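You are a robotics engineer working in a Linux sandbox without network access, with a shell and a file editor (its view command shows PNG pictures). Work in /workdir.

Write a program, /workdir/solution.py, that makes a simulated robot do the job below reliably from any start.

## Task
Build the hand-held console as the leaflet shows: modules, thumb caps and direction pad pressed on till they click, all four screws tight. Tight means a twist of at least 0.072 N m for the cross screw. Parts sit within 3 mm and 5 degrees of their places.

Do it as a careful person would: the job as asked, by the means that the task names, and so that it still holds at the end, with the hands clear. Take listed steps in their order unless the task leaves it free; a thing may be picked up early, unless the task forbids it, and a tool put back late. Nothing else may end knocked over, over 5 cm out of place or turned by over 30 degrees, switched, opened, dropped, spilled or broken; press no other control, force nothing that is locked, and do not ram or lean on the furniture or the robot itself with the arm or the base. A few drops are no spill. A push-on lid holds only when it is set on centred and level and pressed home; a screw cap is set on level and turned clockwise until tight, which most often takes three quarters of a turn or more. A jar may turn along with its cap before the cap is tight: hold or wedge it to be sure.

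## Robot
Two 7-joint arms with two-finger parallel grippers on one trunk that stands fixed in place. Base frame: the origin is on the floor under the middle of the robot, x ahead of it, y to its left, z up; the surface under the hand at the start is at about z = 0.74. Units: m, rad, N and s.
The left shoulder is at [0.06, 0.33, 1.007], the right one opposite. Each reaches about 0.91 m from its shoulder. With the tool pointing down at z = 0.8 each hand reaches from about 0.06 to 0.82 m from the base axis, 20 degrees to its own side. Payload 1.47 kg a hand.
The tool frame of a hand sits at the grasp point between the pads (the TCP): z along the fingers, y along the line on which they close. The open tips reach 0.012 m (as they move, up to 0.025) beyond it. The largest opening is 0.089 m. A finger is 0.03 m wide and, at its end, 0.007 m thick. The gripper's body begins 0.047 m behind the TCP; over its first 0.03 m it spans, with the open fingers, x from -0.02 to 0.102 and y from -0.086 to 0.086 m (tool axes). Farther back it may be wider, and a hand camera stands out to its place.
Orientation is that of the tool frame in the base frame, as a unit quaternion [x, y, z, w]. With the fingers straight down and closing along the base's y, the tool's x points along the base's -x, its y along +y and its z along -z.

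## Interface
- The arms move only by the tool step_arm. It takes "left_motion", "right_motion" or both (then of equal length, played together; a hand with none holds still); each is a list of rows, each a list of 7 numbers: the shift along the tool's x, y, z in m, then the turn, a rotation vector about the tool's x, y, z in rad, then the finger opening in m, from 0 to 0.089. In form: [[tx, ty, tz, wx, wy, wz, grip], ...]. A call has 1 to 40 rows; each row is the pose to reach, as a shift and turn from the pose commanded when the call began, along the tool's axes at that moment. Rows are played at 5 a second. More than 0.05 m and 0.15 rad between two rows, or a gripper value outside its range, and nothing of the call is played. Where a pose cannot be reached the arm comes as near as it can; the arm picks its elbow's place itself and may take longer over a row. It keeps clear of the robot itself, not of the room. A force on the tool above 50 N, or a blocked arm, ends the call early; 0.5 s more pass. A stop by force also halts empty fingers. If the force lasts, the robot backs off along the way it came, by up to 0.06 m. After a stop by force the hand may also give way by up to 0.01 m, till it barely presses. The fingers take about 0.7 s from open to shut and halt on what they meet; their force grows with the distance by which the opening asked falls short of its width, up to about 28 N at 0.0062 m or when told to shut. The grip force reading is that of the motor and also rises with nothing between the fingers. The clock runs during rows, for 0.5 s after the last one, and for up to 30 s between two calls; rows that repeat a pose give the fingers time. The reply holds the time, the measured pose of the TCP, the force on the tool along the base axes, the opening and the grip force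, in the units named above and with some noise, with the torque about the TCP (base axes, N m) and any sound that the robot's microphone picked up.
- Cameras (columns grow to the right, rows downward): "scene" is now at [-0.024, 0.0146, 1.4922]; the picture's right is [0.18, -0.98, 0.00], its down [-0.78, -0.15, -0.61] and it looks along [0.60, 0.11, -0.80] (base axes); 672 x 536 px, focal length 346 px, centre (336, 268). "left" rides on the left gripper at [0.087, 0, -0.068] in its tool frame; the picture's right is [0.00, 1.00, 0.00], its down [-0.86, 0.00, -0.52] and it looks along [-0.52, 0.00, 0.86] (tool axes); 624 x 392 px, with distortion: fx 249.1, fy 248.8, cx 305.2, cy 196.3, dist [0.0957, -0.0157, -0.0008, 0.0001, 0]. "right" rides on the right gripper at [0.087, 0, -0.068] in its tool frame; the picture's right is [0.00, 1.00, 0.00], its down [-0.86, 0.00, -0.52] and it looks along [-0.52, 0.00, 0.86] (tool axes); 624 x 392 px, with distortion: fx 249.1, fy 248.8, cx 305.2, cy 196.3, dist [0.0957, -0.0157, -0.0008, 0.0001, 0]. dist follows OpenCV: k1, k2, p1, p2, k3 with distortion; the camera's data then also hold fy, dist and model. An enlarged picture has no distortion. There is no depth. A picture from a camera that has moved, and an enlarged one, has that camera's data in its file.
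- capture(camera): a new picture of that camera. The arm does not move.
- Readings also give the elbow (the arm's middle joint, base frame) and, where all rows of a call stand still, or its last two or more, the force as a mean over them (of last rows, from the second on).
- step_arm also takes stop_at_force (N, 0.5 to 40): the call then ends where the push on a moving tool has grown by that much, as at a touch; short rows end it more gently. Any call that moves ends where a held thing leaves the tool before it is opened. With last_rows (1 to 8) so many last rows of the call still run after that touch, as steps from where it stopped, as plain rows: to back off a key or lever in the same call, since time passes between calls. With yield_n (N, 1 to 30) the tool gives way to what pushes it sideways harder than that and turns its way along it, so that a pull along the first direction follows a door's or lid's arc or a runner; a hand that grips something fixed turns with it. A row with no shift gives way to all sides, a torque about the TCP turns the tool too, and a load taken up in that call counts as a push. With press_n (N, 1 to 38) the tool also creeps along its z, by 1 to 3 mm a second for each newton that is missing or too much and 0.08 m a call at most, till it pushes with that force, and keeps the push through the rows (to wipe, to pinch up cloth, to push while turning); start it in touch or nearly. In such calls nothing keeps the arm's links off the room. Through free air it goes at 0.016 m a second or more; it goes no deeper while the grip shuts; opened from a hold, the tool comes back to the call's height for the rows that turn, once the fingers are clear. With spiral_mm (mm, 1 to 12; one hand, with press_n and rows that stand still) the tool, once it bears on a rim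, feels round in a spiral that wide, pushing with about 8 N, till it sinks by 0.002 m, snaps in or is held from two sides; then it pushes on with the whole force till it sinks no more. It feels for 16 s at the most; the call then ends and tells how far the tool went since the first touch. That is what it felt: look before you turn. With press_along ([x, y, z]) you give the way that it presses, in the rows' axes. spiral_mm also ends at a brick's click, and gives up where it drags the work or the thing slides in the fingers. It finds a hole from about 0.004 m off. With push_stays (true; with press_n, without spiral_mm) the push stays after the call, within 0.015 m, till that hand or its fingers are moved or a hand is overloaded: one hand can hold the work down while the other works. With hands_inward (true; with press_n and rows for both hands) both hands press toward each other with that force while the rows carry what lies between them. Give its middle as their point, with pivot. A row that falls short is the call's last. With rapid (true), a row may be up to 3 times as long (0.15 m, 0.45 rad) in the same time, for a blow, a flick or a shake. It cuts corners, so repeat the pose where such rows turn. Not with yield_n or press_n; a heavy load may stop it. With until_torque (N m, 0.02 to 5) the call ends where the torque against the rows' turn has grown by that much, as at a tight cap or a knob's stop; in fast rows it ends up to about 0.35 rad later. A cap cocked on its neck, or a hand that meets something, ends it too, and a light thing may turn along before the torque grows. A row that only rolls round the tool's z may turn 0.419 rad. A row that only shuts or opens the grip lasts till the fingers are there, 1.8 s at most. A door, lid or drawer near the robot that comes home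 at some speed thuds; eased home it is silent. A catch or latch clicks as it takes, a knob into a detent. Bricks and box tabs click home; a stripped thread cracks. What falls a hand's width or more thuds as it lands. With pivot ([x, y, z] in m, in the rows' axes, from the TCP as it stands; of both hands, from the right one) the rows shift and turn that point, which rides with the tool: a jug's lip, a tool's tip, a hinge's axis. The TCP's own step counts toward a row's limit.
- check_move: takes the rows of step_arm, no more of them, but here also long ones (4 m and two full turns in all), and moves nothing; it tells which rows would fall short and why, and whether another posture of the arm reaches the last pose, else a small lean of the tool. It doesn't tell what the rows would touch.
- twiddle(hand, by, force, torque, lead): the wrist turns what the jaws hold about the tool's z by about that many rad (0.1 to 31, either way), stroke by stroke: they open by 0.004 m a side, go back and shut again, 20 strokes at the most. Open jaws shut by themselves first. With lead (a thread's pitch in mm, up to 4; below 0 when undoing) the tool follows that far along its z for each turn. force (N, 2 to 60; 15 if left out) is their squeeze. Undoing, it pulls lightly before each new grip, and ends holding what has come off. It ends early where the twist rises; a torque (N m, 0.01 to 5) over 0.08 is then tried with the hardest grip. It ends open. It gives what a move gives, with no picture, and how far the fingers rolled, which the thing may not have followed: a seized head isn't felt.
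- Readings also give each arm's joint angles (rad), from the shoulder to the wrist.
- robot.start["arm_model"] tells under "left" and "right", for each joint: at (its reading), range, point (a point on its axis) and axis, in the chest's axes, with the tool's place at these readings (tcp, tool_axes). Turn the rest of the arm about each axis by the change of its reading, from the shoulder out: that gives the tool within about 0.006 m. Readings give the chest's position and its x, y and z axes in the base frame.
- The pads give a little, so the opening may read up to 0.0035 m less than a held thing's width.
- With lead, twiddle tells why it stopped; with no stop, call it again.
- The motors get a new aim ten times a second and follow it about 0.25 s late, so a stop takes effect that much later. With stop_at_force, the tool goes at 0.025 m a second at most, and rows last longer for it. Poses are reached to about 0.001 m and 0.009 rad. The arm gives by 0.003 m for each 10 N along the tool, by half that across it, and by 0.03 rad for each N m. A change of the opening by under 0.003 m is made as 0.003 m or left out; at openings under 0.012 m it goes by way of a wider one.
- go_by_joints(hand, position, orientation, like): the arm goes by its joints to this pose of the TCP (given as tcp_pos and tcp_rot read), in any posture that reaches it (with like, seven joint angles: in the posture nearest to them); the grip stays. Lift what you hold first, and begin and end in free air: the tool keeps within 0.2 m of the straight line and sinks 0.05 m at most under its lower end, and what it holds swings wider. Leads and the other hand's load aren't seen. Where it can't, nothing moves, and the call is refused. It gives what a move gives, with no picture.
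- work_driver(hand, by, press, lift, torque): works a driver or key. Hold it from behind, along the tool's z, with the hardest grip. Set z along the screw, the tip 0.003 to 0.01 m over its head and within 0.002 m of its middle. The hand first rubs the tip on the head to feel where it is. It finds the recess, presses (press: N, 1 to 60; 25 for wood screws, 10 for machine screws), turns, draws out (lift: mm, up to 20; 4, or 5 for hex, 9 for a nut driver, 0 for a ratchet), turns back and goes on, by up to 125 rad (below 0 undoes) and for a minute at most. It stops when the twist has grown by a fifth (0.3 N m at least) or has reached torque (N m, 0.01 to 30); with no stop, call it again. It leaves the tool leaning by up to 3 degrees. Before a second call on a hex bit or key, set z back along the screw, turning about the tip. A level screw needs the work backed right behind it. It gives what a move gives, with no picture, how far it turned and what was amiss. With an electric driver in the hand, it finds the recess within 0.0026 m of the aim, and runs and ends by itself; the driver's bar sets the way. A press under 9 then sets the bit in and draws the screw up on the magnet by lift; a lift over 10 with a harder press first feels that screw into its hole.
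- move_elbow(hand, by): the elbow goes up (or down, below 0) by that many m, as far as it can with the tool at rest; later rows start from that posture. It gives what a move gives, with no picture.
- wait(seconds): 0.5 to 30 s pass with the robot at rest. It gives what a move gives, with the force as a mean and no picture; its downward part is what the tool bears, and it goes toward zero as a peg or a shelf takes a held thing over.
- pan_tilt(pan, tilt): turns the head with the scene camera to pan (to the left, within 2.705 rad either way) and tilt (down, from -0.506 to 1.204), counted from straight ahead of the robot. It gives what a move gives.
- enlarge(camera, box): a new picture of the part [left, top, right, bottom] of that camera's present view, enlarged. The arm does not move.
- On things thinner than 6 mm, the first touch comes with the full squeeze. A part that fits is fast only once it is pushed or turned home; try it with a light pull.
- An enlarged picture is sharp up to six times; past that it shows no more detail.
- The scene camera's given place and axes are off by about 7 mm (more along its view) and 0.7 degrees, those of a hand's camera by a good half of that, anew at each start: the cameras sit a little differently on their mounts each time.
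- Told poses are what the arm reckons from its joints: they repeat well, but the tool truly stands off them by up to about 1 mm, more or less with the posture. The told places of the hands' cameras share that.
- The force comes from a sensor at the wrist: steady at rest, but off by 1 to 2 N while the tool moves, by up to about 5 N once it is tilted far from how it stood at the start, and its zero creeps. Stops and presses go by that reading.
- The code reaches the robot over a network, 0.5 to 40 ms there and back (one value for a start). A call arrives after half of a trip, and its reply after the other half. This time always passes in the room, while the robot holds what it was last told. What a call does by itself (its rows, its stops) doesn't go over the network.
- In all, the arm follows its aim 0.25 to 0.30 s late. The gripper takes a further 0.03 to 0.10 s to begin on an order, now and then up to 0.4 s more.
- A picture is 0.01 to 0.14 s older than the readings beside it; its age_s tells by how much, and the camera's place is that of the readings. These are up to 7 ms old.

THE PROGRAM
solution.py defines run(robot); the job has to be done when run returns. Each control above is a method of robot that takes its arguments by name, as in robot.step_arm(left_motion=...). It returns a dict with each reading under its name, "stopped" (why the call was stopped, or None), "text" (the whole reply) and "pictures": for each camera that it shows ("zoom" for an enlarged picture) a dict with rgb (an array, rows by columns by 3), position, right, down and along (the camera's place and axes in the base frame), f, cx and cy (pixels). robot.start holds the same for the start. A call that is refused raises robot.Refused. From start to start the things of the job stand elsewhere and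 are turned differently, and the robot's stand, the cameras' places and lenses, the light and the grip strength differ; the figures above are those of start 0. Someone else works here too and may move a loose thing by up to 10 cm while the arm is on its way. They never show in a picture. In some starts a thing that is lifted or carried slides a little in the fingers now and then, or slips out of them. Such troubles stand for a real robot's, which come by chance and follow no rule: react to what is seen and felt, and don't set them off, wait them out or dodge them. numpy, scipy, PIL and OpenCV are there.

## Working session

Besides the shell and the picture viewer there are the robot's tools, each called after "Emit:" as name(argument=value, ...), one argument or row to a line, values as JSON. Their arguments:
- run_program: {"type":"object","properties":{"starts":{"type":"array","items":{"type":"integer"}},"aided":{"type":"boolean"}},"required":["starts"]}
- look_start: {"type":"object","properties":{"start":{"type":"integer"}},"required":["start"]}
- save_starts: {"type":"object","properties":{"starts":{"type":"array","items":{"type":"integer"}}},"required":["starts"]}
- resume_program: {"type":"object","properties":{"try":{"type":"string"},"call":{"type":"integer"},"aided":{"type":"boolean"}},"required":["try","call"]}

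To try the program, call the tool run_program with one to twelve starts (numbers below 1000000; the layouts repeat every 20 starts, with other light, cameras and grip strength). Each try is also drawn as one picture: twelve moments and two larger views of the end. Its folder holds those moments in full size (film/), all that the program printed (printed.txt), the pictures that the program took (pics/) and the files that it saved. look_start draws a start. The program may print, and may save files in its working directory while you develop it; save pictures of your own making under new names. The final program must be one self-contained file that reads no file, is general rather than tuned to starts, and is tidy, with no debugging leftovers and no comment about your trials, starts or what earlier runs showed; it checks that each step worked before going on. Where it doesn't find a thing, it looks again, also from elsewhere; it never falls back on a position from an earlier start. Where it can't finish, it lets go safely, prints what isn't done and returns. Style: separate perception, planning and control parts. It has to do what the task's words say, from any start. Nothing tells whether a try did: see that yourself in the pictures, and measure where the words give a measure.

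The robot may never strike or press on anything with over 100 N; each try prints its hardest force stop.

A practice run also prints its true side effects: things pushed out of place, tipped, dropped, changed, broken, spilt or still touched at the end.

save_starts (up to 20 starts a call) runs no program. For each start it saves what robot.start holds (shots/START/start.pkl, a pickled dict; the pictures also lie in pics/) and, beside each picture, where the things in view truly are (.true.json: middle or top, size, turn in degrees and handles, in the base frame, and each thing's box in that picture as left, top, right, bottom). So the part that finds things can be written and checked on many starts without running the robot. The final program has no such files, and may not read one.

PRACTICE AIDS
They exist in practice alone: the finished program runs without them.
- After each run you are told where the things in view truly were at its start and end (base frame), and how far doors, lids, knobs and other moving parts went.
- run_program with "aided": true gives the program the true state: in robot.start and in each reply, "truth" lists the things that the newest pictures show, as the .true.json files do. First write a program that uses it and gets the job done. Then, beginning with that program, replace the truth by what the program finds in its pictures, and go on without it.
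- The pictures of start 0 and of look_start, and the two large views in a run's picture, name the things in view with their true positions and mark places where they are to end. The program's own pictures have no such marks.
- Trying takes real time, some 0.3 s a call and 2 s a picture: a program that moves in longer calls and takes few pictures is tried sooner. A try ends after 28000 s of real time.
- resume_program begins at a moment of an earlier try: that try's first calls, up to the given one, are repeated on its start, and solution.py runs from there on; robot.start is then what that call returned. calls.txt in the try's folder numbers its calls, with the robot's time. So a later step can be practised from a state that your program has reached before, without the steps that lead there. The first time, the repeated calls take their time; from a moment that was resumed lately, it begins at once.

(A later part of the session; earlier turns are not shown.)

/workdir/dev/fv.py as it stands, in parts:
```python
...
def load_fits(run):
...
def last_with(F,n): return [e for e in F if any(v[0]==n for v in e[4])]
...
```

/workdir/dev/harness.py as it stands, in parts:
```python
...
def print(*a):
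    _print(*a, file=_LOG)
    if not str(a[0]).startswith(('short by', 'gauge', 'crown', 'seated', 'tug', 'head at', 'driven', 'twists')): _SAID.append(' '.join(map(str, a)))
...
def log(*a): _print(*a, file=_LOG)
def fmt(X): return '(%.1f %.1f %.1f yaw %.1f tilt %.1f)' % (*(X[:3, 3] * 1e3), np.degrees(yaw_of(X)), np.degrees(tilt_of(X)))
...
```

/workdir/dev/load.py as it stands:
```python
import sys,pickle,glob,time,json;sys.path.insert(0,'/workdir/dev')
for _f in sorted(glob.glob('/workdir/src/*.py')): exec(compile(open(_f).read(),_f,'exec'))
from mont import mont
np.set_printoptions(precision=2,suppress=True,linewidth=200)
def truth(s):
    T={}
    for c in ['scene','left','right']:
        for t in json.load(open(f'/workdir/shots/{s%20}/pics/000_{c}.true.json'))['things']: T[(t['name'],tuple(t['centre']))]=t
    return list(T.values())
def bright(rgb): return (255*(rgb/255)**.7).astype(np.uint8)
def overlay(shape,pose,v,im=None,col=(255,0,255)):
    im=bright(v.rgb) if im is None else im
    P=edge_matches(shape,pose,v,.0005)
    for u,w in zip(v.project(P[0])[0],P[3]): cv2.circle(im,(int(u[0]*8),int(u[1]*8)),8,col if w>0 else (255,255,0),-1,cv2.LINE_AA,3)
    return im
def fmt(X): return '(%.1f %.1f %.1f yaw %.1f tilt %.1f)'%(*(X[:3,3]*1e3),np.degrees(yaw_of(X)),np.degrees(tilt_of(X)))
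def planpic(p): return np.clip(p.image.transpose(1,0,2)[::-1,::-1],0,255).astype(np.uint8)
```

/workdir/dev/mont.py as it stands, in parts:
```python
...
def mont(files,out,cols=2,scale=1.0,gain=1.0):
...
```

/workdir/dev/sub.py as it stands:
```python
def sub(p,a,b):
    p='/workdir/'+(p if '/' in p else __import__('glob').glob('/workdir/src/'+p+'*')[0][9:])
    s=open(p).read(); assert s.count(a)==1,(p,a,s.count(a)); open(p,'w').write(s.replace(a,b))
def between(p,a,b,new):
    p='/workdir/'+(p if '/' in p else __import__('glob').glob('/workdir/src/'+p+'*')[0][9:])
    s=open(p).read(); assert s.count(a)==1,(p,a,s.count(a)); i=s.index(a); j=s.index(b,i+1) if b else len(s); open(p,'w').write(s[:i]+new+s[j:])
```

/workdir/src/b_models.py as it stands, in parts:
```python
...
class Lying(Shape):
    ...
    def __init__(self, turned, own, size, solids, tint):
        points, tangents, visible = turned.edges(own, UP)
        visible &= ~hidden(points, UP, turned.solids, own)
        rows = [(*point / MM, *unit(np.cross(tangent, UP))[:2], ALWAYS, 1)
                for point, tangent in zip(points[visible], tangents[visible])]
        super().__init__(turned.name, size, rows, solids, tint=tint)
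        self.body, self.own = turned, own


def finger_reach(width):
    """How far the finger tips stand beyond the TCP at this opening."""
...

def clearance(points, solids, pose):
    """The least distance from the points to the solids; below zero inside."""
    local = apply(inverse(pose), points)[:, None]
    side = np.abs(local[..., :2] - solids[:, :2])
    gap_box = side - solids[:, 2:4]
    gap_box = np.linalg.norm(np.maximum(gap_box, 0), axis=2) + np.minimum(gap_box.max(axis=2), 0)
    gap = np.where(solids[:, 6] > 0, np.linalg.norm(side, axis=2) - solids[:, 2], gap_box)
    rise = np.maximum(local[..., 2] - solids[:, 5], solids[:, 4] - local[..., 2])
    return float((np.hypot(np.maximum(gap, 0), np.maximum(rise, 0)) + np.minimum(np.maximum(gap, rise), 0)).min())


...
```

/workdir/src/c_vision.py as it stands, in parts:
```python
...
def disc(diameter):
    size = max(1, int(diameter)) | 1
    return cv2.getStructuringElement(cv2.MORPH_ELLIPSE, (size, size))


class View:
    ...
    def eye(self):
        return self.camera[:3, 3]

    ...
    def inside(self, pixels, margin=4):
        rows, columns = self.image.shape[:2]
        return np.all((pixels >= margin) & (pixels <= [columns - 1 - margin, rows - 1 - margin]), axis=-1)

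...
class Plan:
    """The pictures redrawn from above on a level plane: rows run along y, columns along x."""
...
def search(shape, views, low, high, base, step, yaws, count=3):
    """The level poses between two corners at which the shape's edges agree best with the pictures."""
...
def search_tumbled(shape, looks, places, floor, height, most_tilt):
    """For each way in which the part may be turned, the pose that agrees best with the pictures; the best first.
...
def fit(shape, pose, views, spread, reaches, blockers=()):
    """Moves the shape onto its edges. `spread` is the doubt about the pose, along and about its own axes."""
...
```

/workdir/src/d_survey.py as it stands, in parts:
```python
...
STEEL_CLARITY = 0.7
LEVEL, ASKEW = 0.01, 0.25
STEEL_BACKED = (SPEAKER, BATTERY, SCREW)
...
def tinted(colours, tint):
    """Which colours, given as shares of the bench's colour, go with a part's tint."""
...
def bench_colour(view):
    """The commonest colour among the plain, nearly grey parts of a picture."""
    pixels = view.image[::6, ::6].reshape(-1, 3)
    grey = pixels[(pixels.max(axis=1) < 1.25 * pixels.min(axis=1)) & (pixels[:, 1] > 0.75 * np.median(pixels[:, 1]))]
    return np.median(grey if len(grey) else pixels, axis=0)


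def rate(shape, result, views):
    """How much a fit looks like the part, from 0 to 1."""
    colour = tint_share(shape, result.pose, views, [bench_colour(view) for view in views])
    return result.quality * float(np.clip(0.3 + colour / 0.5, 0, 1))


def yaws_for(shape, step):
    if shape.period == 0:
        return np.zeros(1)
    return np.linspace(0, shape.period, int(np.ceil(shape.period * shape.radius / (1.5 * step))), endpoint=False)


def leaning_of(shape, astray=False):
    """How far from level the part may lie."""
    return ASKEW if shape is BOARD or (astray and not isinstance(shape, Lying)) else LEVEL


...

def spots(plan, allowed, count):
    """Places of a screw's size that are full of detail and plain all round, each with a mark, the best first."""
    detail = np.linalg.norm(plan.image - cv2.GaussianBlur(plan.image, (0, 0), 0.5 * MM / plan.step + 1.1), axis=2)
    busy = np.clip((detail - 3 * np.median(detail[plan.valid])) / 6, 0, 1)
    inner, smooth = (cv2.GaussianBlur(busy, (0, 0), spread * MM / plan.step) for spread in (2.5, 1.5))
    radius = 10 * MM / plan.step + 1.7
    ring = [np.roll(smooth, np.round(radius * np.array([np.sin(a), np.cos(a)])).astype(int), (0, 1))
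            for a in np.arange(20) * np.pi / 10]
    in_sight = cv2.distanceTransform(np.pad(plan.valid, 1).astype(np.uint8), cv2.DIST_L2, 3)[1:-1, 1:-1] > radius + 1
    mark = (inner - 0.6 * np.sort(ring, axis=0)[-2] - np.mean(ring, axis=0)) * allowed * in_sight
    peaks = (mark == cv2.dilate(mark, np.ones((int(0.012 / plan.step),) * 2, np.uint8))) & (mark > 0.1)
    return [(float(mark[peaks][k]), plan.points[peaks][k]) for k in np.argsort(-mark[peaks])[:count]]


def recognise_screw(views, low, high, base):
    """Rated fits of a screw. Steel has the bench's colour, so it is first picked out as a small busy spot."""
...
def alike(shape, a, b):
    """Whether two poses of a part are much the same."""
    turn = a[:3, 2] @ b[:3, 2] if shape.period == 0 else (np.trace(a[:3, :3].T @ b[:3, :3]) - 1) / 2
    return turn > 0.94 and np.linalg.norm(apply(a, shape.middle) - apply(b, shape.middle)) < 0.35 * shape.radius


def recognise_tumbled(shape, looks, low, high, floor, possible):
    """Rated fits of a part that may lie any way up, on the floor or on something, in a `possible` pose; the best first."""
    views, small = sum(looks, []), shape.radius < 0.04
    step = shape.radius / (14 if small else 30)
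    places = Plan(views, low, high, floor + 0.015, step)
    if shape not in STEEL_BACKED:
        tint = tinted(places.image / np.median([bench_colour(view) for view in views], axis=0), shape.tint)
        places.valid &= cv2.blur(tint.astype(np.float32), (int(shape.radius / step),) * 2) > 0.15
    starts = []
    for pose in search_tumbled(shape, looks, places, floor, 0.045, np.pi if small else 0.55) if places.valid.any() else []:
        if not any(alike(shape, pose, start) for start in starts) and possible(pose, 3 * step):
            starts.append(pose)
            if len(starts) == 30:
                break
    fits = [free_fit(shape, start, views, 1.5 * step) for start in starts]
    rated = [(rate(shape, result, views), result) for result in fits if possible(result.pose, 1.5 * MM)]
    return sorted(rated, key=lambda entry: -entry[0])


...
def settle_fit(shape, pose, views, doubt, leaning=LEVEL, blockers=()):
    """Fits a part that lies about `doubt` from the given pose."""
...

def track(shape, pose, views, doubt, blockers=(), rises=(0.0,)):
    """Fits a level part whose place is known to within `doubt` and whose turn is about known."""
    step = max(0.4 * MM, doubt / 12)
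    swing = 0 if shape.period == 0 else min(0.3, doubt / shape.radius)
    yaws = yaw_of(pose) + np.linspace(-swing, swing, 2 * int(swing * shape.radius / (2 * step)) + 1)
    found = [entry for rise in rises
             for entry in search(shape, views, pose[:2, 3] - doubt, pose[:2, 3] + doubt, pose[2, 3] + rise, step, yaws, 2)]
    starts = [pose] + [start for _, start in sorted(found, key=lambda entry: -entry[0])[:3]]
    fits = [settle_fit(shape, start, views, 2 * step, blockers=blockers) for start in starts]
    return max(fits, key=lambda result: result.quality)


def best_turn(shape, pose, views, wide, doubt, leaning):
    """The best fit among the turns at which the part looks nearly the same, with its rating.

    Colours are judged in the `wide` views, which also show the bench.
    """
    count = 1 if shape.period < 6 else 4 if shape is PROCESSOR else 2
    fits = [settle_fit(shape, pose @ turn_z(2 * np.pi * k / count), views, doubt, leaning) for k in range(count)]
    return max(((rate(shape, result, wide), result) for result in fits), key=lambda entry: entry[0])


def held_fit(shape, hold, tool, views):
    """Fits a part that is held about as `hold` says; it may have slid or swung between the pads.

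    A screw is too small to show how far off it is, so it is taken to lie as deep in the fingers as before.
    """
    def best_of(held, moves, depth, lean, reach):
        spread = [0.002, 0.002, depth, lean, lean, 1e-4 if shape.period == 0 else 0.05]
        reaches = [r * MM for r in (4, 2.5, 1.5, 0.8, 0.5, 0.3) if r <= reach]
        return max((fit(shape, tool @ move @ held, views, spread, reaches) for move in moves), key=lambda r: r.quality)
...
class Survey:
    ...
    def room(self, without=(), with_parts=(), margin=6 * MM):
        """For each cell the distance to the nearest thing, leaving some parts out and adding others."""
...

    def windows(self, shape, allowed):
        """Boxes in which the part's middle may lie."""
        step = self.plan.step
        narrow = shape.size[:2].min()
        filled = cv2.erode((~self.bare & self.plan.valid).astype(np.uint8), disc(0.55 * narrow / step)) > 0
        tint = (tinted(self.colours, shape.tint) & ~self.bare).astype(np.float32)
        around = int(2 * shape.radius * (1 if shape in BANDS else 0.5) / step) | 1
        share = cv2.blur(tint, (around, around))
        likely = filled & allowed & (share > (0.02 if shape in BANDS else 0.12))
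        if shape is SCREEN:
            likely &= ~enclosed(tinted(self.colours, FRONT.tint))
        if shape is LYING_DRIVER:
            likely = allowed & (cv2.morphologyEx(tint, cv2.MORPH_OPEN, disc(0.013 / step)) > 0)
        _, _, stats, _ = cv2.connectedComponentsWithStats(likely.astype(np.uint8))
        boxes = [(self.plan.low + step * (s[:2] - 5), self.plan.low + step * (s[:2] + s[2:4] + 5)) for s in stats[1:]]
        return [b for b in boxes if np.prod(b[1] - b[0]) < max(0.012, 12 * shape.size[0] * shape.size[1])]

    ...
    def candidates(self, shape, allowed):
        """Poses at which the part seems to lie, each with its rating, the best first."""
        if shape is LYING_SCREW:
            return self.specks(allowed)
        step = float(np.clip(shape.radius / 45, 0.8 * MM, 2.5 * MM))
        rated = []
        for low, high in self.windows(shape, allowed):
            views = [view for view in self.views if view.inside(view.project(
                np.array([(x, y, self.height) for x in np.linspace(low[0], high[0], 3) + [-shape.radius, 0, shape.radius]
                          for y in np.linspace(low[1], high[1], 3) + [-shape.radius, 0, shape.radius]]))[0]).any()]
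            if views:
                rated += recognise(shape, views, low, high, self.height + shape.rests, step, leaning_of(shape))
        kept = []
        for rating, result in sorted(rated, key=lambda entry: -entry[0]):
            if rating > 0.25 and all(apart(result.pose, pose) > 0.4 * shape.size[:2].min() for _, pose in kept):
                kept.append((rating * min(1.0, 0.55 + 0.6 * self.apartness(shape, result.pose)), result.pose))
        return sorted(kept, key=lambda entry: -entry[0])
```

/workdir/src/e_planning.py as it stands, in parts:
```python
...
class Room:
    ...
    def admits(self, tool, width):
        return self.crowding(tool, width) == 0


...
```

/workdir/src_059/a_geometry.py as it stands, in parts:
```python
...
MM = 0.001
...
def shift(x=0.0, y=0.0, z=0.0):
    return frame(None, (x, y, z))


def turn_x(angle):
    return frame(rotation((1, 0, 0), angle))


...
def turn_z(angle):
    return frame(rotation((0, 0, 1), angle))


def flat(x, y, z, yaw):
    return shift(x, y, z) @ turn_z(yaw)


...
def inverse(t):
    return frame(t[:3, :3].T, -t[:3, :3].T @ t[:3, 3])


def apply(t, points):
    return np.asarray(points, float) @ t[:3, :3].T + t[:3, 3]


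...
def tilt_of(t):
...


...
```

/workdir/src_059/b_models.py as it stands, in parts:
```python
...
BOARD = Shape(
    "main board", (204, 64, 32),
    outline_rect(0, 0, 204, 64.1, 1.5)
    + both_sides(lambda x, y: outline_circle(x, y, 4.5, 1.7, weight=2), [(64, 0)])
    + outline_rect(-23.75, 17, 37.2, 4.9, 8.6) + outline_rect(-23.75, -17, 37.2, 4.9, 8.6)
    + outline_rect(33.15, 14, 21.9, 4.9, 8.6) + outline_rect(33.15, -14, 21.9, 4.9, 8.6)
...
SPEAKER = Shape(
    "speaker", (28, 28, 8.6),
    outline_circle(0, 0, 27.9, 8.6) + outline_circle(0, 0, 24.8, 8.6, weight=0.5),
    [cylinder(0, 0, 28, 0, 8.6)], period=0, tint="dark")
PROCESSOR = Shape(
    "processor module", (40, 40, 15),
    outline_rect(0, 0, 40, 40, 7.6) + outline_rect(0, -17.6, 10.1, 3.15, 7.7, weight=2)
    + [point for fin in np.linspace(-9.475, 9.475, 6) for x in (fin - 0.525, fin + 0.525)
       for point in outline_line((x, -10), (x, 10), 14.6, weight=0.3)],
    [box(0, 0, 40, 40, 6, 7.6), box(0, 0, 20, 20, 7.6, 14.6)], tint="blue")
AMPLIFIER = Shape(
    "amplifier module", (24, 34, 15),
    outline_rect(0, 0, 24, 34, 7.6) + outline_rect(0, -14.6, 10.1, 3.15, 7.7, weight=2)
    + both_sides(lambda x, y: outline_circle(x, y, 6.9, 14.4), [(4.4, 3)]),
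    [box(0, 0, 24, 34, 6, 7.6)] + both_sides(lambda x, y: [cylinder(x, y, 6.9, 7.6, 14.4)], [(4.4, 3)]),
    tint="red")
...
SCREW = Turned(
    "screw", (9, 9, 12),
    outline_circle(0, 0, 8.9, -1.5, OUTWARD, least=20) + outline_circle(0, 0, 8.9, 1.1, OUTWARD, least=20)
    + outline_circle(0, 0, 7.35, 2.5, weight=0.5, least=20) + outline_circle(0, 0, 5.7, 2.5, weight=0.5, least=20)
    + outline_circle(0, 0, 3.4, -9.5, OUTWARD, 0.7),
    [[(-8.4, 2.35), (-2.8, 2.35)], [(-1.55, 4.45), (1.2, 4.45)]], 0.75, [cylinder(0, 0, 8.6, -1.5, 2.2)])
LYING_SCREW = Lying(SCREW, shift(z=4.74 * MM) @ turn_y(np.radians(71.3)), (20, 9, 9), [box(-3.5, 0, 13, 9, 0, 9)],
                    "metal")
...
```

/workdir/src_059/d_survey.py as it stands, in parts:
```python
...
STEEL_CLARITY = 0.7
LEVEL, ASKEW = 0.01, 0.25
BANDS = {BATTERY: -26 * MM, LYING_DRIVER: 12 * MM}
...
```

```bash
cd /workdir && cat dev/slips.py && python3 dev/slips.py 2>&1 | tail -60; cat dev/harness.py
```

```text
import glob,re,sys
for f in sorted(glob.glob('runs/0[45]*/log.txt')):
    L=open(f).read().split('\n')
    for i,l in enumerate(L):
        if 'slipped out' in l:
            call=next(x for x in L[:i][::-1] if x.startswith('  #'))
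            ph=next(x for x in L[:i][::-1] if x.startswith('> ') and 'way' not in x[:14])
            p=re.search(r' p \[([^]]*)\]',call).group(1).split()
            nxt=[x[9:50] for x in L[i+1:] if x.startswith(('setback','CHECKPOINT'))][:1]
            print(f[5:16],l[13:28].ljust(16),ph[2:14].ljust(13),call.split()[3],p,'thud' if 'thud' in call else '',nxt)
049_start2/ screw slipped o  lower right   step ['513.8', '-13.1', '810.2']  ['the hand met something on its way down']
049_start4/ speaker slipped  offer left s  step ['330.4', '-110.1', '812.4']  ['T 2 call 282']
049_start4/ battery slipped  pick battery  step ['361.6', '-260.6', '828.1']  ['the battery is no longer where it was']
052_start26 battery slipped  offer left b  go_b ['424.4', '12.9', '841.8']  ['T 3 call 346']
057_start23 screwdriver sli  pick screwdr  step ['736.1', '-60.6', '838.9']  ['the screwdriver slipped out of the finger']
057_start23 screwdriver sli  pick screwdr  go_b ['578.4', '52.1', '911.9']  ['T 13 call 1008']
058_start20 speaker slipped  offer right   go_b ['510.4', '26.5', '835.6']  ['no speaker is to be seen']
058_start36 battery slipped  pick battery  step ['432.3', '-37.9', '831.2']  ['T 3 call 284']
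058_start47 direction pad s  offer left d  go_b ['528.4', '251.9', '845.3']  ['T 18 call 1359']
059_start25 processor modul  offer right   go_b ['504.5', '63.1', '843.5']  ['no processor module is to be seen']
059_start40 screw slipped o  put_down rig  go_b ['440.8', '-30.2', '835.6']  ['T 9 call 642']
059_start43 screw slipped o  offer right   go_b ['484.4', '-32.9', '840.7']  ['T 9 call 596']
059_start43 screw slipped o  put_down lef  go_b ['550.3', '45.3', '834.4']  ['T 12 call 884']
059_start43 screwdriver sli  look_over_be  go_b ['461.7', '553.', '987.1']  ['no hand reaches the screwdriver']
059_start46 amplifier modul  find_console  go_b ['335.', '-1.8', '906.8'] thud ['the fingers met something beside the ampl']


# ---------------- dev harness
import sys, glob, pickle, time, traceback, os, re
np.set_printoptions(precision=2, suppress=True, linewidth=220)
_LOG = open('log.txt', 'w', buffering=1)
_print = print
def print(*a):
    _print(*a, file=_LOG)
    if not str(a[0]).startswith(('short by', 'gauge', 'crown', 'seated', 'tug', 'head at', 'driven', 'twists')): _SAID.append(' '.join(map(str, a)))
_SAID = []
def log(*a): _print(*a, file=_LOG)
def fmt(X): return '(%.1f %.1f %.1f yaw %.1f tilt %.1f)' % (*(X[:3, 3] * 1e3), np.degrees(yaw_of(X)), np.degrees(tilt_of(X)))
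SHAPES = {s.name + ('*' if isinstance(s, Turned) else ''): s for s in globals().values() if isinstance(s, Shape)}
class Spy:
    def __init__(s, r, n=0): s.r = r; s.n = n; s.start = r.start; s.Refused = r.Refused; s.t = time.time(); s.truth = {}; s.pics = 0
    def __getattr__(s, name):
        f = getattr(s.r, name)
        def call(**k):
            t = time.time()
            try: o = f(**k)
            except s.Refused as e: log('  REFUSED', name, e); s.n += COUNT_REFUSED; raise
            s.n += 1
            for x in o.get('truth', []) or []: s.truth.setdefault(x['name'], []).append(x)
            if name in ('enlarge', 'capture'):
                for p in o['pictures'].values(): p['n'] = s.n
                return o
            side = k.get('hand') or ('left' if 'left_motion' in k else 'right')
            rows = k.get(side + '_motion'); rest = {a: b for a, b in k.items() if not a.endswith('motion') and a not in ('hand', 'position', 'orientation', 'like')}
            extra = ' | '.join(l for l in o['text'].split('\n') if l.strip() and not re.match(r'(time|left_|right_|chest|head pan|truth|left joints allow|right joints allow)', l))
            R = Rotation.from_quat(o[side + '_tcp_rot']).as_matrix()
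            log('  #%d t%.0f r%.1f %s %s' % (s.n, o['time'], time.time() - t, name[:4], side[0]), '%dx%s' % (len(rows), np.array(rows[-1]) * 1e3) if rows else np.array(o[side + '_joint angles']), rest or '',
                'p', np.array(o[side + '_tcp_pos']) * 1e3, 'F', np.array(o[side + '_force']), 'M', np.array(o[side + '_moment']) * 1e3, 'w%.1f g%.0f' % (o[side + '_grip_width'] * 1e3, o[side + '_grasp_force']), extra[:400], 'STOP:' + o['stopped'] if o.get('stopped') else '')
            return o
        return call
COUNT_REFUSED = 1
_view = View.__init__
def _vinit(s, picture, *a, **k): _view(s, picture, *a, **k); s.n = picture.get('n', 0); s.picture = picture
View.__init__ = _vinit
_FITS = []
_T0 = time.time()
def _show(x): return x.name if isinstance(x, Shape) else x.side if isinstance(x, Hand) else x.shape.name if isinstance(x, (Step, Found)) else fmt(x) if getattr(x, 'shape', 0) == (4, 4) else ('way %.2f %s' % (x.cost, x.hand.side if x.hand else '') + (' w%.0f slant %.2f' % (x.grip.width * 1e3, x.grip.slant) if x.grip else '') + (' to ' + fmt(x.goal) if x.goal is not None else '')) if isinstance(x, Way) else ''
def _wrap(C, name):
    f = getattr(C, name)
    def g(s, *a, **k):
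        if C is not Planner: log('>', name, *map(_show, a), '[%.0fs]' % (time.time() - _T0))
        r = f(s, *a, **k)
        if C is Planner and getattr(a[1], 'clutter', 0) is not None: log('>', name, _show(r))
        return r
    setattr(C, name, g)
for _C in (Workshop, Lookout, Handler, Fitter, Fastener):
    for _n in [n for n in vars(_C) if n[0] != '_' and n not in ('use', 'snaps', 'clicked', 'photograph_seat', 'holder', 'tip_height', 'persist', 'tasks', 'fitting', 'driver_back', 'work_through', 'hover_over') and not n.startswith('sight') and callable(getattr(_C, n))]: _wrap(_C, _n)
_wrap(Planner, 'to_seat'); _wrap(Planner, 'to_relay')
_depth = [0]
def _spyfit(name):
    f = globals()[name]
    def g(shape, *a, **k):
        _depth[0] += 1
        try: r = f(shape, *a, **k)
        finally: _depth[0] -= 1
        if _depth[0] == 0:
            views = next(x for x in a if isinstance(x, list) and x and isinstance(x[0], View))
            rating, res = (r[0] if r else (0, None)) if isinstance(r, list) else r if isinstance(r, tuple) else (-1, r)
            if res is not None and len(views[0].covers):
                log('   ', name, shape.name, [v.n for v in views], fmt(res.pose), 'q%.2f s%.0f' % (res.quality, res.support), 'rating %.2f' % rating if rating >= 0 else '',
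                    'moved', untwist(inverse(a[1]) @ res.pose @ inverse(a[0])) * 1e3 if name == 'held_fit' else untwist(inverse(a[0]) @ res.pose) * 1e3 if getattr(a[0], 'shape', 0) == (4, 4) else '')
                if len(views[0].covers): _FITS.append((name, [n for n, x in SHAPES.items() if x is shape][0], res.pose, a[0] if getattr(a[0], 'shape', 0) == (4, 4) else None, [(v.n, {k: x for k, x in v.picture.items() if k != 'rgb'}, v.mount, v.covers) for v in views]))
        return r
    globals()[name] = g
for _n in ('fit', 'settle_fit', 'track', 'best_turn', 'recognise', 'held_fit', 'seated_fit'): _spyfit(_n)
_bf = blade_fit
def blade_fit(pose, views, doubt, swinging):
    _depth[0] += 1
    try: r = _bf(pose, views, doubt, swinging)
    finally: _depth[0] -= 1
    log('    blade_fit', [v.n for v in views], 'q%.2f c%.2f' % (r.quality, tip_contrast(r.pose, views)), 'tip moved', apply(inverse(pose) @ r.pose, (0, 0, DRIVER_TIP)) * 1e3 + [0, 0, 103.3])
    _FITS.append(('blade', 'blade*', r.pose, pose, [(v.n, {k: x for k, x in v.picture.items() if k != 'rgb'}, v.mount, v.covers) for v in views]))
    return r
_cm = camera_mount
def camera_mount(s):
    r = _cm(s); log('    mount', untwist(r[0]) * 1e3, fmt(r[1]), np.array(r[2]) * 1e3); return r
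_hm = head_mount
def head_mount(l):
    r = _hm(l); log('    head', untwist(r) * 1e3, len(l)); return r
class _P(pickle.Pickler):
    def persistent_id(s, o):
        if isinstance(o, Spy): return ('robot',)
        if isinstance(o, Shape): return ('shape', [n for n, x in SHAPES.items() if x is o][0])
        if isinstance(o, Survey): return ('survey', [v.picture for v in o.views], o.views[0].mount)
        if isinstance(o, type) and o.__name__ in globals() and globals()[o.__name__] is o and o.__module__ == Workshop.__module__: return ('class', o.__name__)
def checkpoint(shop, tag):
    with open('ck_%s.pkl' % tag, 'wb') as f: _P(f).dump((shop.robot.n, shop))
    log('CHECKPOINT', tag, 'call', shop.robot.n)
def restore(robot, path):
    spy = Spy(robot)
    class U(pickle.Unpickler):
        def persistent_load(s, p):
            return spy if p[0] == 'robot' else SHAPES[p[1]] if p[0] == 'shape' else globals()[p[1]] if p[0] == 'class' else Survey([View(x, *p[2:]) for x in p[1]], BENCH)
    spy.n, shop = U(open(path, 'rb')).load()
    return shop
def resume(robot, path, n=None):
    shop = restore(robot, glob.glob('/workdir/runs/' + path)[0])
    if n: shop.robot.n = n
    if not hasattr(shop, 'handler'):
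        shop.handler = Handler(shop.planner, shop.lookout)
        shop.fitter = Fitter(shop.console, shop.planner, shop.lookout, shop.handler)
        shop.fastener = Fastener(shop.hands, shop.console, shop.planner, shop.lookout, shop.handler)
    if not hasattr(shop.lookout, 'landmarks'): shop.lookout.landmarks = []; shop.lookout.room.half_width = 0.225
    for h in shop.hands:
        if not hasattr(h.arm, 'barred'): a = h.arm; a.barred = []; a.posts = np.array([a.shoulder, a.shoulder * [1, -1, 1], a.shoulder * [-1, 0, 1]])[:, :2]
    if not hasattr(shop.fitter, 'snaps_before'): shop.fitter.snaps_before = {}; shop.fastener.begun = set()
    if 'left_tcp_pos' in robot.start:
        for h in shop.hands: h.note(robot.start); h.centre, h.moves = h.reading, 1
    return shop
def go(shop, first=0, last=99):
    tasks = shop.tasks(); persist = Workshop.persist
    def logged(s, action, arguments):
        k = next((k for k, t in enumerate(tasks) if t[1] == action and t[2] == arguments), None)
        if k is not None: log('TASK', k, tasks[k][0])
        ok = persist(s, action, arguments)
        if k is not None and ok: checkpoint(s, k)
        return ok
    Workshop.persist = logged
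    rest = shop.work_through(tasks[first:last + 1])
    print('FAILED ' + rest[0][0] if rest else 'DONE')
    Workshop.persist = persist
    if last == 99: shop.stand_down()
def run(robot):
    try: main(robot)
    except Exception: log(traceback.format_exc()); _SAID.append(" < ".join(f.name for f in traceback.extract_tb(sys.exc_info()[2])[::-1] if f.name != "g") + " " + repr(sys.exc_info()[1]))
    pickle.dump(_FITS, open('fits.pkl', 'wb'))
    _print('\n'.join(_SAID)[-1500:])
```

```bash
cd /workdir && cat dev/off.py dev/tum.py dev/fv.py dev/m1.py dev/m2.py; cat mk sm ln; df -h /workdir | tail -1
```

```text
# offline: shop = load_shop('058_start38', 3)
import sys; ARG=sys.argv[1:]; sys.argv=['x']; exec(open('/workdir/dev/fv.py').read())
def load_shop(run,k):
    class U(pickle.Unpickler):
        def persistent_load(s,p):
            return None if p[0]=='robot' else SHAPES[p[1]] if p[0]=='shape' else globals()[p[1]] if p[0]=='class' else Survey([View(x,*p[2:]) for x in p[1]],BENCH)
    return U(open(glob.glob(f'/workdir/runs/{run}*/ck_{k}.pkl')[0],'rb')).load()[1]
# tum.py RUN name cx cy doubt n1,n2 n3,n4 ...
exec(open('/workdir/dev/off.py').read())
SHAPES.update({s.name: s for s in (SPEAKER,CAP,PAD)})
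def views_n(F,views,ns):
    out=[]
    for n in ns:
        e=last_with(F,n)[-1]; out+=[v for v in views(e) if v.n==n][:1]
    return out
def test(run,sh,c,doubt,looks,floor=0.7395):
    F,views=load_fits(run); looks=[views_n(F,views,l) for l in looks]
    t=time.time(); c=np.array(c)
    R=recognise_tumbled(sh,looks,c-doubt,c+doubt,floor,lambda p,tol: True)
    print(run,sh.name,'%.1fs'%(time.time()-t))
    for r,f in R[:4]: print('  ',round(r,2),round(f.quality,2),round(f.support),fmt(f.pose))
    return [overlay(sh,R[0][1].pose,l[0]) for l in looks]
if __name__=='__main__':
    ims=test('059_start25',PROCESSOR,(.5028,.0627),.035,[[388,389],[391,392]])
    ims+=test('059_start46',AMPLIFIER,(.366,.1354),.06,[[449,450],[452,453]])
    ims+=test('059_start40',SCREW,(.458,-.071),.008,[[568,569],[571,572]])
    mont(ims,'/workdir/pics/m.png',3,.8)
exec(open('/workdir/dev/load.py').read())
from PIL import Image
import os
SHAPES = {s.name + ('*' if isinstance(s, Turned) else ''): s for s in list(globals().values()) if isinstance(s, Shape)}
def load_fits(run):
    run=glob.glob(f'/workdir/runs/{run}*')[0]
    F=pickle.load(open(run+'/fits.pkl','rb'));files=sorted(glob.glob(run+'/pics/*.png'))
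    index={}
    for f in files:
        j=json.load(open(f[:-4]+'.json'))
        j=j.get('camera',j) if isinstance(j.get('camera'),dict) else j
        index.setdefault((tuple(np.round(j['position'],4)),round(j['cx'],1),round(j['cy'],1)),[]).append(f)
    def views(entry):
        out=[]
        for n,p,m,c in entry[4]:
            fs=index[(tuple(np.round(p['position'],4)),round(p['cx'],1),round(p['cy'],1))]
            v=View(dict(p,rgb=np.array(Image.open(fs[-1]).convert('RGB'))),m,c);v.n=n;out.append(v)
        return out
    return F,views
def last_with(F,n): return [e for e in F if any(v[0]==n for v in e[4])]
if __name__=='__main__' and len(sys.argv)>2:
    F,views=load_fits(sys.argv[1]);ims=[]
    for n in map(int,sys.argv[2:]):
        E=last_with(F,n);v=[v for v in views(E[-1]) if v.n==n][0];im=None
        for k,(name,e) in enumerate({e[1]:e for e in E}.items()):
            sh,X=SHAPES[name],e[2]
            if isinstance(sh,Lying): sh,X=sh.body,X@sh.own
            im=overlay(sh,X,v,im,[(255,0,255),(0,255,0),(0,128,255)][k%3])
        cv2.putText(im,str(n),(5,20),0,.6,(255,255,0),2);ims.append(im)
    mont(ims,'/workdir/pics/m.png',2 if len(ims)<5 else 3,1 if len(ims)<5 else .8)
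def main(robot):
    go(Workshop(Spy(robot)))
def main(robot):
    # resumes at the checkpoint named in dev/ck.txt: "RUN K LAST"
    name, k, last = open('/workdir/dev/ck.txt').read().split()
    Workshop.TRIES = 3
    go(resume(robot, '%s*/ck_%s.pkl' % (name, k)), int(k) + 1, int(last))
#!/bin/bash
cd /workdir
if [ -n "$1" ]; then cat src/*.py dev/harness.py dev/$1.py > solution.py; else cat src/*.py > solution.py; fi
python3 -m py_compile solution.py && (python3 -m pyflakes solution.py 2>/dev/null | grep -v redefinition | head)
#!/bin/bash
# sm RUN : one-line-per-task summary
grep -n "TASK\|CHECK\|setback\|short by\|^seated\|^tug\|^gauge\|^crown\|^head at\|^driven\|REFUSED\|Error" $(ls -d runs/$1*)/log.txt | cut -c1-85 | sed 's/  */ /g; s/^[0-9]*:short by/sb/; s/^[0-9]*:CHECKPOINT [0-9]* call/ck/; s/^[0-9]*:seated [a-z ]*\[ *\([-0-9.]*\) *\([-0-9.]*\) *\([-0-9.]*\).*\]/seat \1 \2 \3/; s/fit the //; s/^[0-9]*:tug \(.....\).*/tug \1/; s/^[0-9]*:gauge \(.....\).*/g \1/; s/:TASK/:T/; s/^[0-9]*:head at/head/; s/^[0-9]*:driven/driven/; s/tighten a screw/tighten/; s/setback: /!/' | tr '\n' ';' | sed 's/;\([0-9]*:T \)/\n\1/g' | tail -${2:-30}; echo
#!/bin/bash
# ln RUN from to [width] : compact full log lines
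sed -n "$2,$3p" $(ls -d runs/$1*)/log.txt | sed 's/  */ /g; s/ r[0-9.]* / /; s/{.stop_at_force.: \([0-9.]*\)}/sf\1/; s/ tilt 0.0//; s/\[ /[/g; s/ \]/]/g; s/stopped in row \([0-9]*\).*/STOP\1/; s/.pivot.: \[[^]]*\],* *//; s/.press_n.: /pn/; s/.until_torque.: /ut/; s/0\. 0\. 0\. 0\. 0\. 0\./0/' | cut -c1-${4:-170}
/dev/vda        252G   14G   68G  17% /
```

```bash
cd /workdir && cat dev/sub.py && cp -r src src_060 && python3 - <<'EOF'
exec(open('dev/sub.py').read())
# ---- models
sub('b_', '''        self.body, self.own = turned, own

''', '''        self.body, self.own = turned, own
        self.walls, self.middle = apply(own, turned.walls), apply(own, turned.middle)

''')
sub('b_', '''def clearance(points, solids, pose):
    """The least distance from the points to the solids; below zero inside."""''', '''def clearances(points, solids, pose):
    """The distance from each point to the solids; below zero inside."""''')
sub('b_', '''    return float((np.hypot(np.maximum(gap, 0), np.maximum(rise, 0)) + np.minimum(np.maximum(gap, rise), 0)).min())''',
 '''    return (np.hypot(np.maximum(gap, 0), np.maximum(rise, 0)) + np.minimum(np.maximum(gap, rise), 0)).min(axis=1)''')
# ---- survey
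sub('d_', 'LEVEL, ASKEW = 0.01, 0.25', 'LEVEL, TILTED, ASKEW = 0.01, 0.06, 0.25')
between('d_', 'def leaning_of(', 'def spots(', '''def leaning_of(shape):
    """How far from level the part may have been laid out."""
    return ASKEW if shape is BOARD else LEVEL


def recognise(shape, views, low, high, bases, step):
    """Fits of the part with its middle between two corners, each with its rating, the best first."""
    if shape is LYING_SCREW:
        rated = [entry for base in bases for entry in recognise_screw(views, low, high, base)]
    else:
        tilts = [np.eye(4)] + [shift(z=-0.004) @ turn_x(side * 0.28) for side in (-1, 1) if shape is BOARD]
        places = [entry for base in bases for entry in search(shape, views, low, high, base, step, yaws_for(shape, step))]
        fits = [settle_fit(shape, place @ tilt, views, 2 * step, leaning_of(shape))
                for _, place in sorted(places, key=lambda entry: -entry[0])[:12] for tilt in tilts]
        rated = [(rate(shape, result, views), result) for result in fits]
    return sorted(rated, key=lambda entry: -entry[0])


''')
sub('d_', 'self.height + shape.rests, step, leaning_of(shape))', 'self.height + shape.rests, step)')
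EOF
grep -n "clearance(" src/*.py; sed -n '/^def between/,$p' dev/sub.py
```

```text
def sub(p,a,b):
    p='/workdir/'+(p if '/' in p else __import__('glob').glob('/workdir/src/'+p+'*')[0][9:])
    s=open(p).read(); assert s.count(a)==1,(p,a,s.count(a)); open(p,'w').write(s.replace(a,b))
def between(p,a,b,new):
    p='/workdir/'+(p if '/' in p else __import__('glob').glob('/workdir/src/'+p+'*')[0][9:])
    s=open(p).read(); assert s.count(a)==1,(p,a,s.count(a)); i=s.index(a); j=s.index(b,i+1) if b else len(s); open(p,'w').write(s[:i]+new+s[j:])
src/e_planning.py:341:        return np.inf if self.pose is None else clearance(points, outline, self.pose)
src/e_planning.py:416:        return 1000 * max(0.0, 2 * MM - min(clearance(fingers, *blocker) for blocker in self.console.blockers()))
def between(p,a,b,new):
    p='/workdir/'+(p if '/' in p else __import__('glob').glob('/workdir/src/'+p+'*')[0][9:])
    s=open(p).read(); assert s.count(a)==1,(p,a,s.count(a)); i=s.index(a); j=s.index(b,i+1) if b else len(s); open(p,'w').write(s[:i]+new+s[j:])
```

```bash
cd /workdir && python3 - <<'EOF'
exec(open('dev/sub.py').read())
between('d_', 'def recognise_tumbled(', 'def track(', '''def look_alikes(shape, pose):
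    """The turns about its own z at which the part's outline is nearly the same."""
    count = 1 if shape.period < 6 else 4 if shape is PROCESSOR else 2
    return [pose @ turn_z(2 * np.pi * k / count) for k in range(count)]


def recognise_tumbled(shape, looks, low, high, layers, admits, blockers):
    """Rated fits, the best first, of a part that may lie any way up in a pose that the scene `admits`.

    Its lowest point is in one of the layers, each a floor and a height over it.
    """
    def ranked(starts):
        fits = [settle_fit(shape, start, views, 0.75 * step, ASKEW, blockers) for start in starts]
        return [(rate(shape, result, views), result) for result in fits if admits(shape, result.pose, 2 * MM)]

    def best_first(rated):
        return sorted(rated, key=lambda entry: -entry[0] * np.sqrt(entry[1].support))
    views, small = sum(looks, []), shape.radius < 0.04
    step = shape.radius / (14 if small else 30)
    rated = []
    for floor, height in layers:
        places = Plan(views, low, high, floor + height / 3, step)
        if shape not in STEEL_BACKED and shape not in BANDS:
            tint = tinted(places.image / np.median([bench_colour(view) for view in views], axis=0), shape.tint)
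            places.valid &= cv2.blur(tint.astype(np.float32), (int(shape.radius / step),) * 2) > 0.15
        starts = []
        for pose in search_tumbled(shape, looks, places, floor, height, np.pi if small else 0.55) if places.valid.any() else []:
            if len(starts) < 24 and not any(alike(shape, pose, start) for start in starts) and admits(shape, pose, 3 * step):
                starts.append(pose)
        rated += ranked(starts)
    sides = [np.eye(4)] + [shift(*shape.middle) @ turn_x(np.pi) @ shift(*-shape.middle)] * small
    twins = [twin for _, result in best_first(rated)[:3] for side in sides for twin in look_alikes(shape, result.pose @ side)]
    return best_first(rated + ranked(twins))


def settle_fit(shape, pose, views, doubt, leaning=LEVEL, blockers=()):
    """Fits a part that lies about `doubt` from the given pose."""
    rise = 0.006 if leaning > 0.05 else 0.0012
    swing = 1e-4 if shape.period == 0 else 2 * doubt / shape.radius
    spread = [2 * doubt, 2 * doubt, rise, leaning, leaning, swing]
    pixel = min(np.linalg.norm(view.eye - pose[:3, 3]) / view.focal for view in views)
    last = max(0.4 * MM, 1.5 * pixel)
    reaches = np.geomspace(max(doubt, last) * (2 if leaning > 0.05 else 1), last, 6 if leaning > 0.05 else 4)
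    if not isinstance(shape, Lying):
        return fit(shape, pose, views, spread, reaches, blockers)
    spread = [rise, 2 * doubt, 2 * doubt, min(swing, 0.2), leaning, 1e-4]
    result = max((fit(shape.body, pose @ shift(x * MM, y * MM) @ shape.own, views, spread, reaches, blockers)
                  for x, y in ((0, 0), (0.5, 0), (-0.5, 0), (0, 0.5), (0, -0.5))), key=lambda r: r.quality)
    if leaning > 0.05 or tilt_of(pose) > TILTED:
        result.pose = result.pose @ inverse(shape.own)
    else:
        middle, axis = result.pose[:3, 3], result.pose[:3, 2]
        result.pose = flat(middle[0], middle[1], middle[2] - shape.own[2, 3], np.arctan2(axis[1], axis[0]))
    result.quality /= STEEL_CLARITY if shape is LYING_SCREW else 1
    return result


''')
between('d_', 'def best_turn(', 'def held_fit(', '''def best_turn(shape, pose, views, wide, doubt):
    """The best fit among the turns at which the part looks nearly the same, with its rating.

    Colours are judged in the `wide` views, which also show the bench.
    """
    fits = [settle_fit(shape, turned, views, doubt, leaning_of(shape)) for turned in look_alikes(shape, pose)]
    return max(((rate(shape, result, wide), result) for result in fits), key=lambda entry: entry[0])


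''')
sub('d_', '''    def windows(self, shape, allowed):''', '''    def newcomers(self, shape, room):
        """Places where something of about the part's size lies on what was bare bench, by an earlier map of the room."""
        fresh = (~self.bare & self.plan.valid & (room > 4 * MM)).astype(np.uint8)
        _, _, stats, middles = cv2.connectedComponentsWithStats(cv2.morphologyEx(fresh, cv2.MORPH_OPEN, disc(5)))
        misfit = np.abs(np.log(stats[1:, cv2.CC_STAT_AREA] * self.plan.step ** 2 / np.prod(shape.size[:2])))
        return [flat(*(self.plan.low + self.plan.step * middles[1 + k]), self.height, 0)
                for k in np.argsort(misfit) if misfit[k] < 1.8]

    def windows(self, shape, allowed):''')
sub('e_', "clearance(points, outline, self.pose)", "float(clearances(points, outline, self.pose).min())")
EOF
cat > dev/tum.py <<'EOF'
exec(open('/workdir/dev/off.py').read())
def views_n(F,views,ns):
    out=[]
    for n in ns:
        e=last_with(F,n)[-1]; out+=[v for v in views(e) if v.n==n][:1]
    return out
def test(run,sh,c,doubt,looks,floor=0.7395,height=0.045,admits=lambda s,p,t: True,blockers=()):
    F,views=load_fits(run); looks=[views_n(F,views,l) for l in looks]
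    t=time.time(); c=np.array(c)
    R=recognise_tumbled(sh,looks,c-doubt,c+doubt,[(floor,height)],admits,blockers)
    print(run,sh.name,'%.1fs'%(time.time()-t))
    seen=[]
    for r,f in R:
        if len(seen)<5 and not any(alike(sh,f.pose,p) for p in seen):
            seen.append(f.pose); print('  ',round(r,2),round(f.quality,2),round(f.support),'score %.1f'%(r*f.support**.5),fmt(f.pose))
    return [overlay(sh,R[0][1].pose,l[0]) for l in looks]
if __name__=='__main__':
    ims=test('059_start25',PROCESSOR,(.5028,.0627),.035,[[388,389],[391,392]])
    ims+=test('059_start46',AMPLIFIER,(.366,.1354),.06,[[449,450],[452,453]])
    ims+=test('059_start40',SCREW,(.458,-.071),.008,[[568,569],[571,572]],height=.002)
    ims+=test('058_start20',SPEAKER,(.538,.047),.04,[[183,184],[186,187]])
    mont(ims,'/workdir/pics/m.png',4,.6)
EOF
sed -i "s/SHAPES = {s.name + ('\*' if isinstance(s, Turned) else '')/SHAPES = {s.name + ('*' if s in (SCREW, DRIVER, BLADE) else '')/" dev/harness.py dev/fv.py; grep -n "^SHAPES" dev/harness.py dev/fv.py; python3 dev/tum.py
```

```text
dev/harness.py:14:SHAPES = {s.name + ('*' if s in (SCREW, DRIVER, BLADE) else ''): s for s in globals().values() if isinstance(s, Shape)}
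dev/fv.py:4:SHAPES = {s.name + ('*' if s in (SCREW, DRIVER, BLADE) else ''): s for s in list(globals().values()) if isinstance(s, Shape)}
059_start25 processor module 4.1s
   0.8 0.8 418 score 16.3 (504.9 61.5 765.6 yaw -36.6 tilt 39.3)
   0.64 0.64 319 score 11.5 (504.7 61.2 765.9 yaw 143.6 tilt 37.4)
   0.58 0.58 251 score 9.2 (509.8 68.5 776.5 yaw -126.8 tilt 140.7)
   0.58 0.58 251 score 9.2 (509.8 68.5 776.5 yaw 53.2 tilt 140.7)
   0.54 0.54 200 score 7.6 (509.8 68.5 776.4 yaw -36.3 tilt 140.7)
059_start46 amplifier module 8.2s
   0.58 0.58 141 score 6.9 (425.2 135.8 745.6 yaw 100.6 tilt 10.6)
   0.55 0.55 157 score 6.9 (422.0 136.7 759.1 yaw 100.1 tilt 166.0)
   0.55 0.55 156 score 6.9 (421.9 136.9 759.4 yaw -80.2 tilt 164.9)
   0.35 0.35 94 score 3.4 (425.3 135.5 744.6 yaw -78.2 tilt 13.2)
   0.26 0.32 133 score 3.0 (408.8 120.0 756.3 yaw 107.2 tilt 75.7)
059_start40 screw 0.8s
   1.0 1.0 132 score 11.5 (458.2 -71.6 741.0 yaw -20.9 tilt 179.6)
   0.57 0.57 84 score 5.2 (458.1 -71.2 743.6 yaw -96.3 tilt 163.3)
   0.55 0.55 89 score 5.2 (458.2 -71.6 742.7 yaw 79.1 tilt 143.8)
   0.53 0.53 84 score 4.9 (457.6 -71.7 745.4 yaw 71.1 tilt 149.3)
   0.52 0.52 81 score 4.7 (458.4 -71.6 742.0 yaw 138.3 tilt 154.6)
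058_start20 speaker 1.5s
   0.68 0.68 169 score 8.9 (541.6 69.6 752.6 yaw 37.6 tilt 163.5)
   0.68 0.68 168 score 8.9 (539.8 67.3 753.1 yaw -121.4 tilt 162.1)
   0.54 0.54 185 score 7.4 (523.8 40.9 764.7 yaw -3.1 tilt 91.1)
   0.48 0.48 135 score 5.6 (506.2 32.0 766.9 yaw -1.0 tilt 89.0)
   0.4 0.4 96 score 3.9 (526.4 61.2 752.6 yaw -10.8 tilt 95.2)
```

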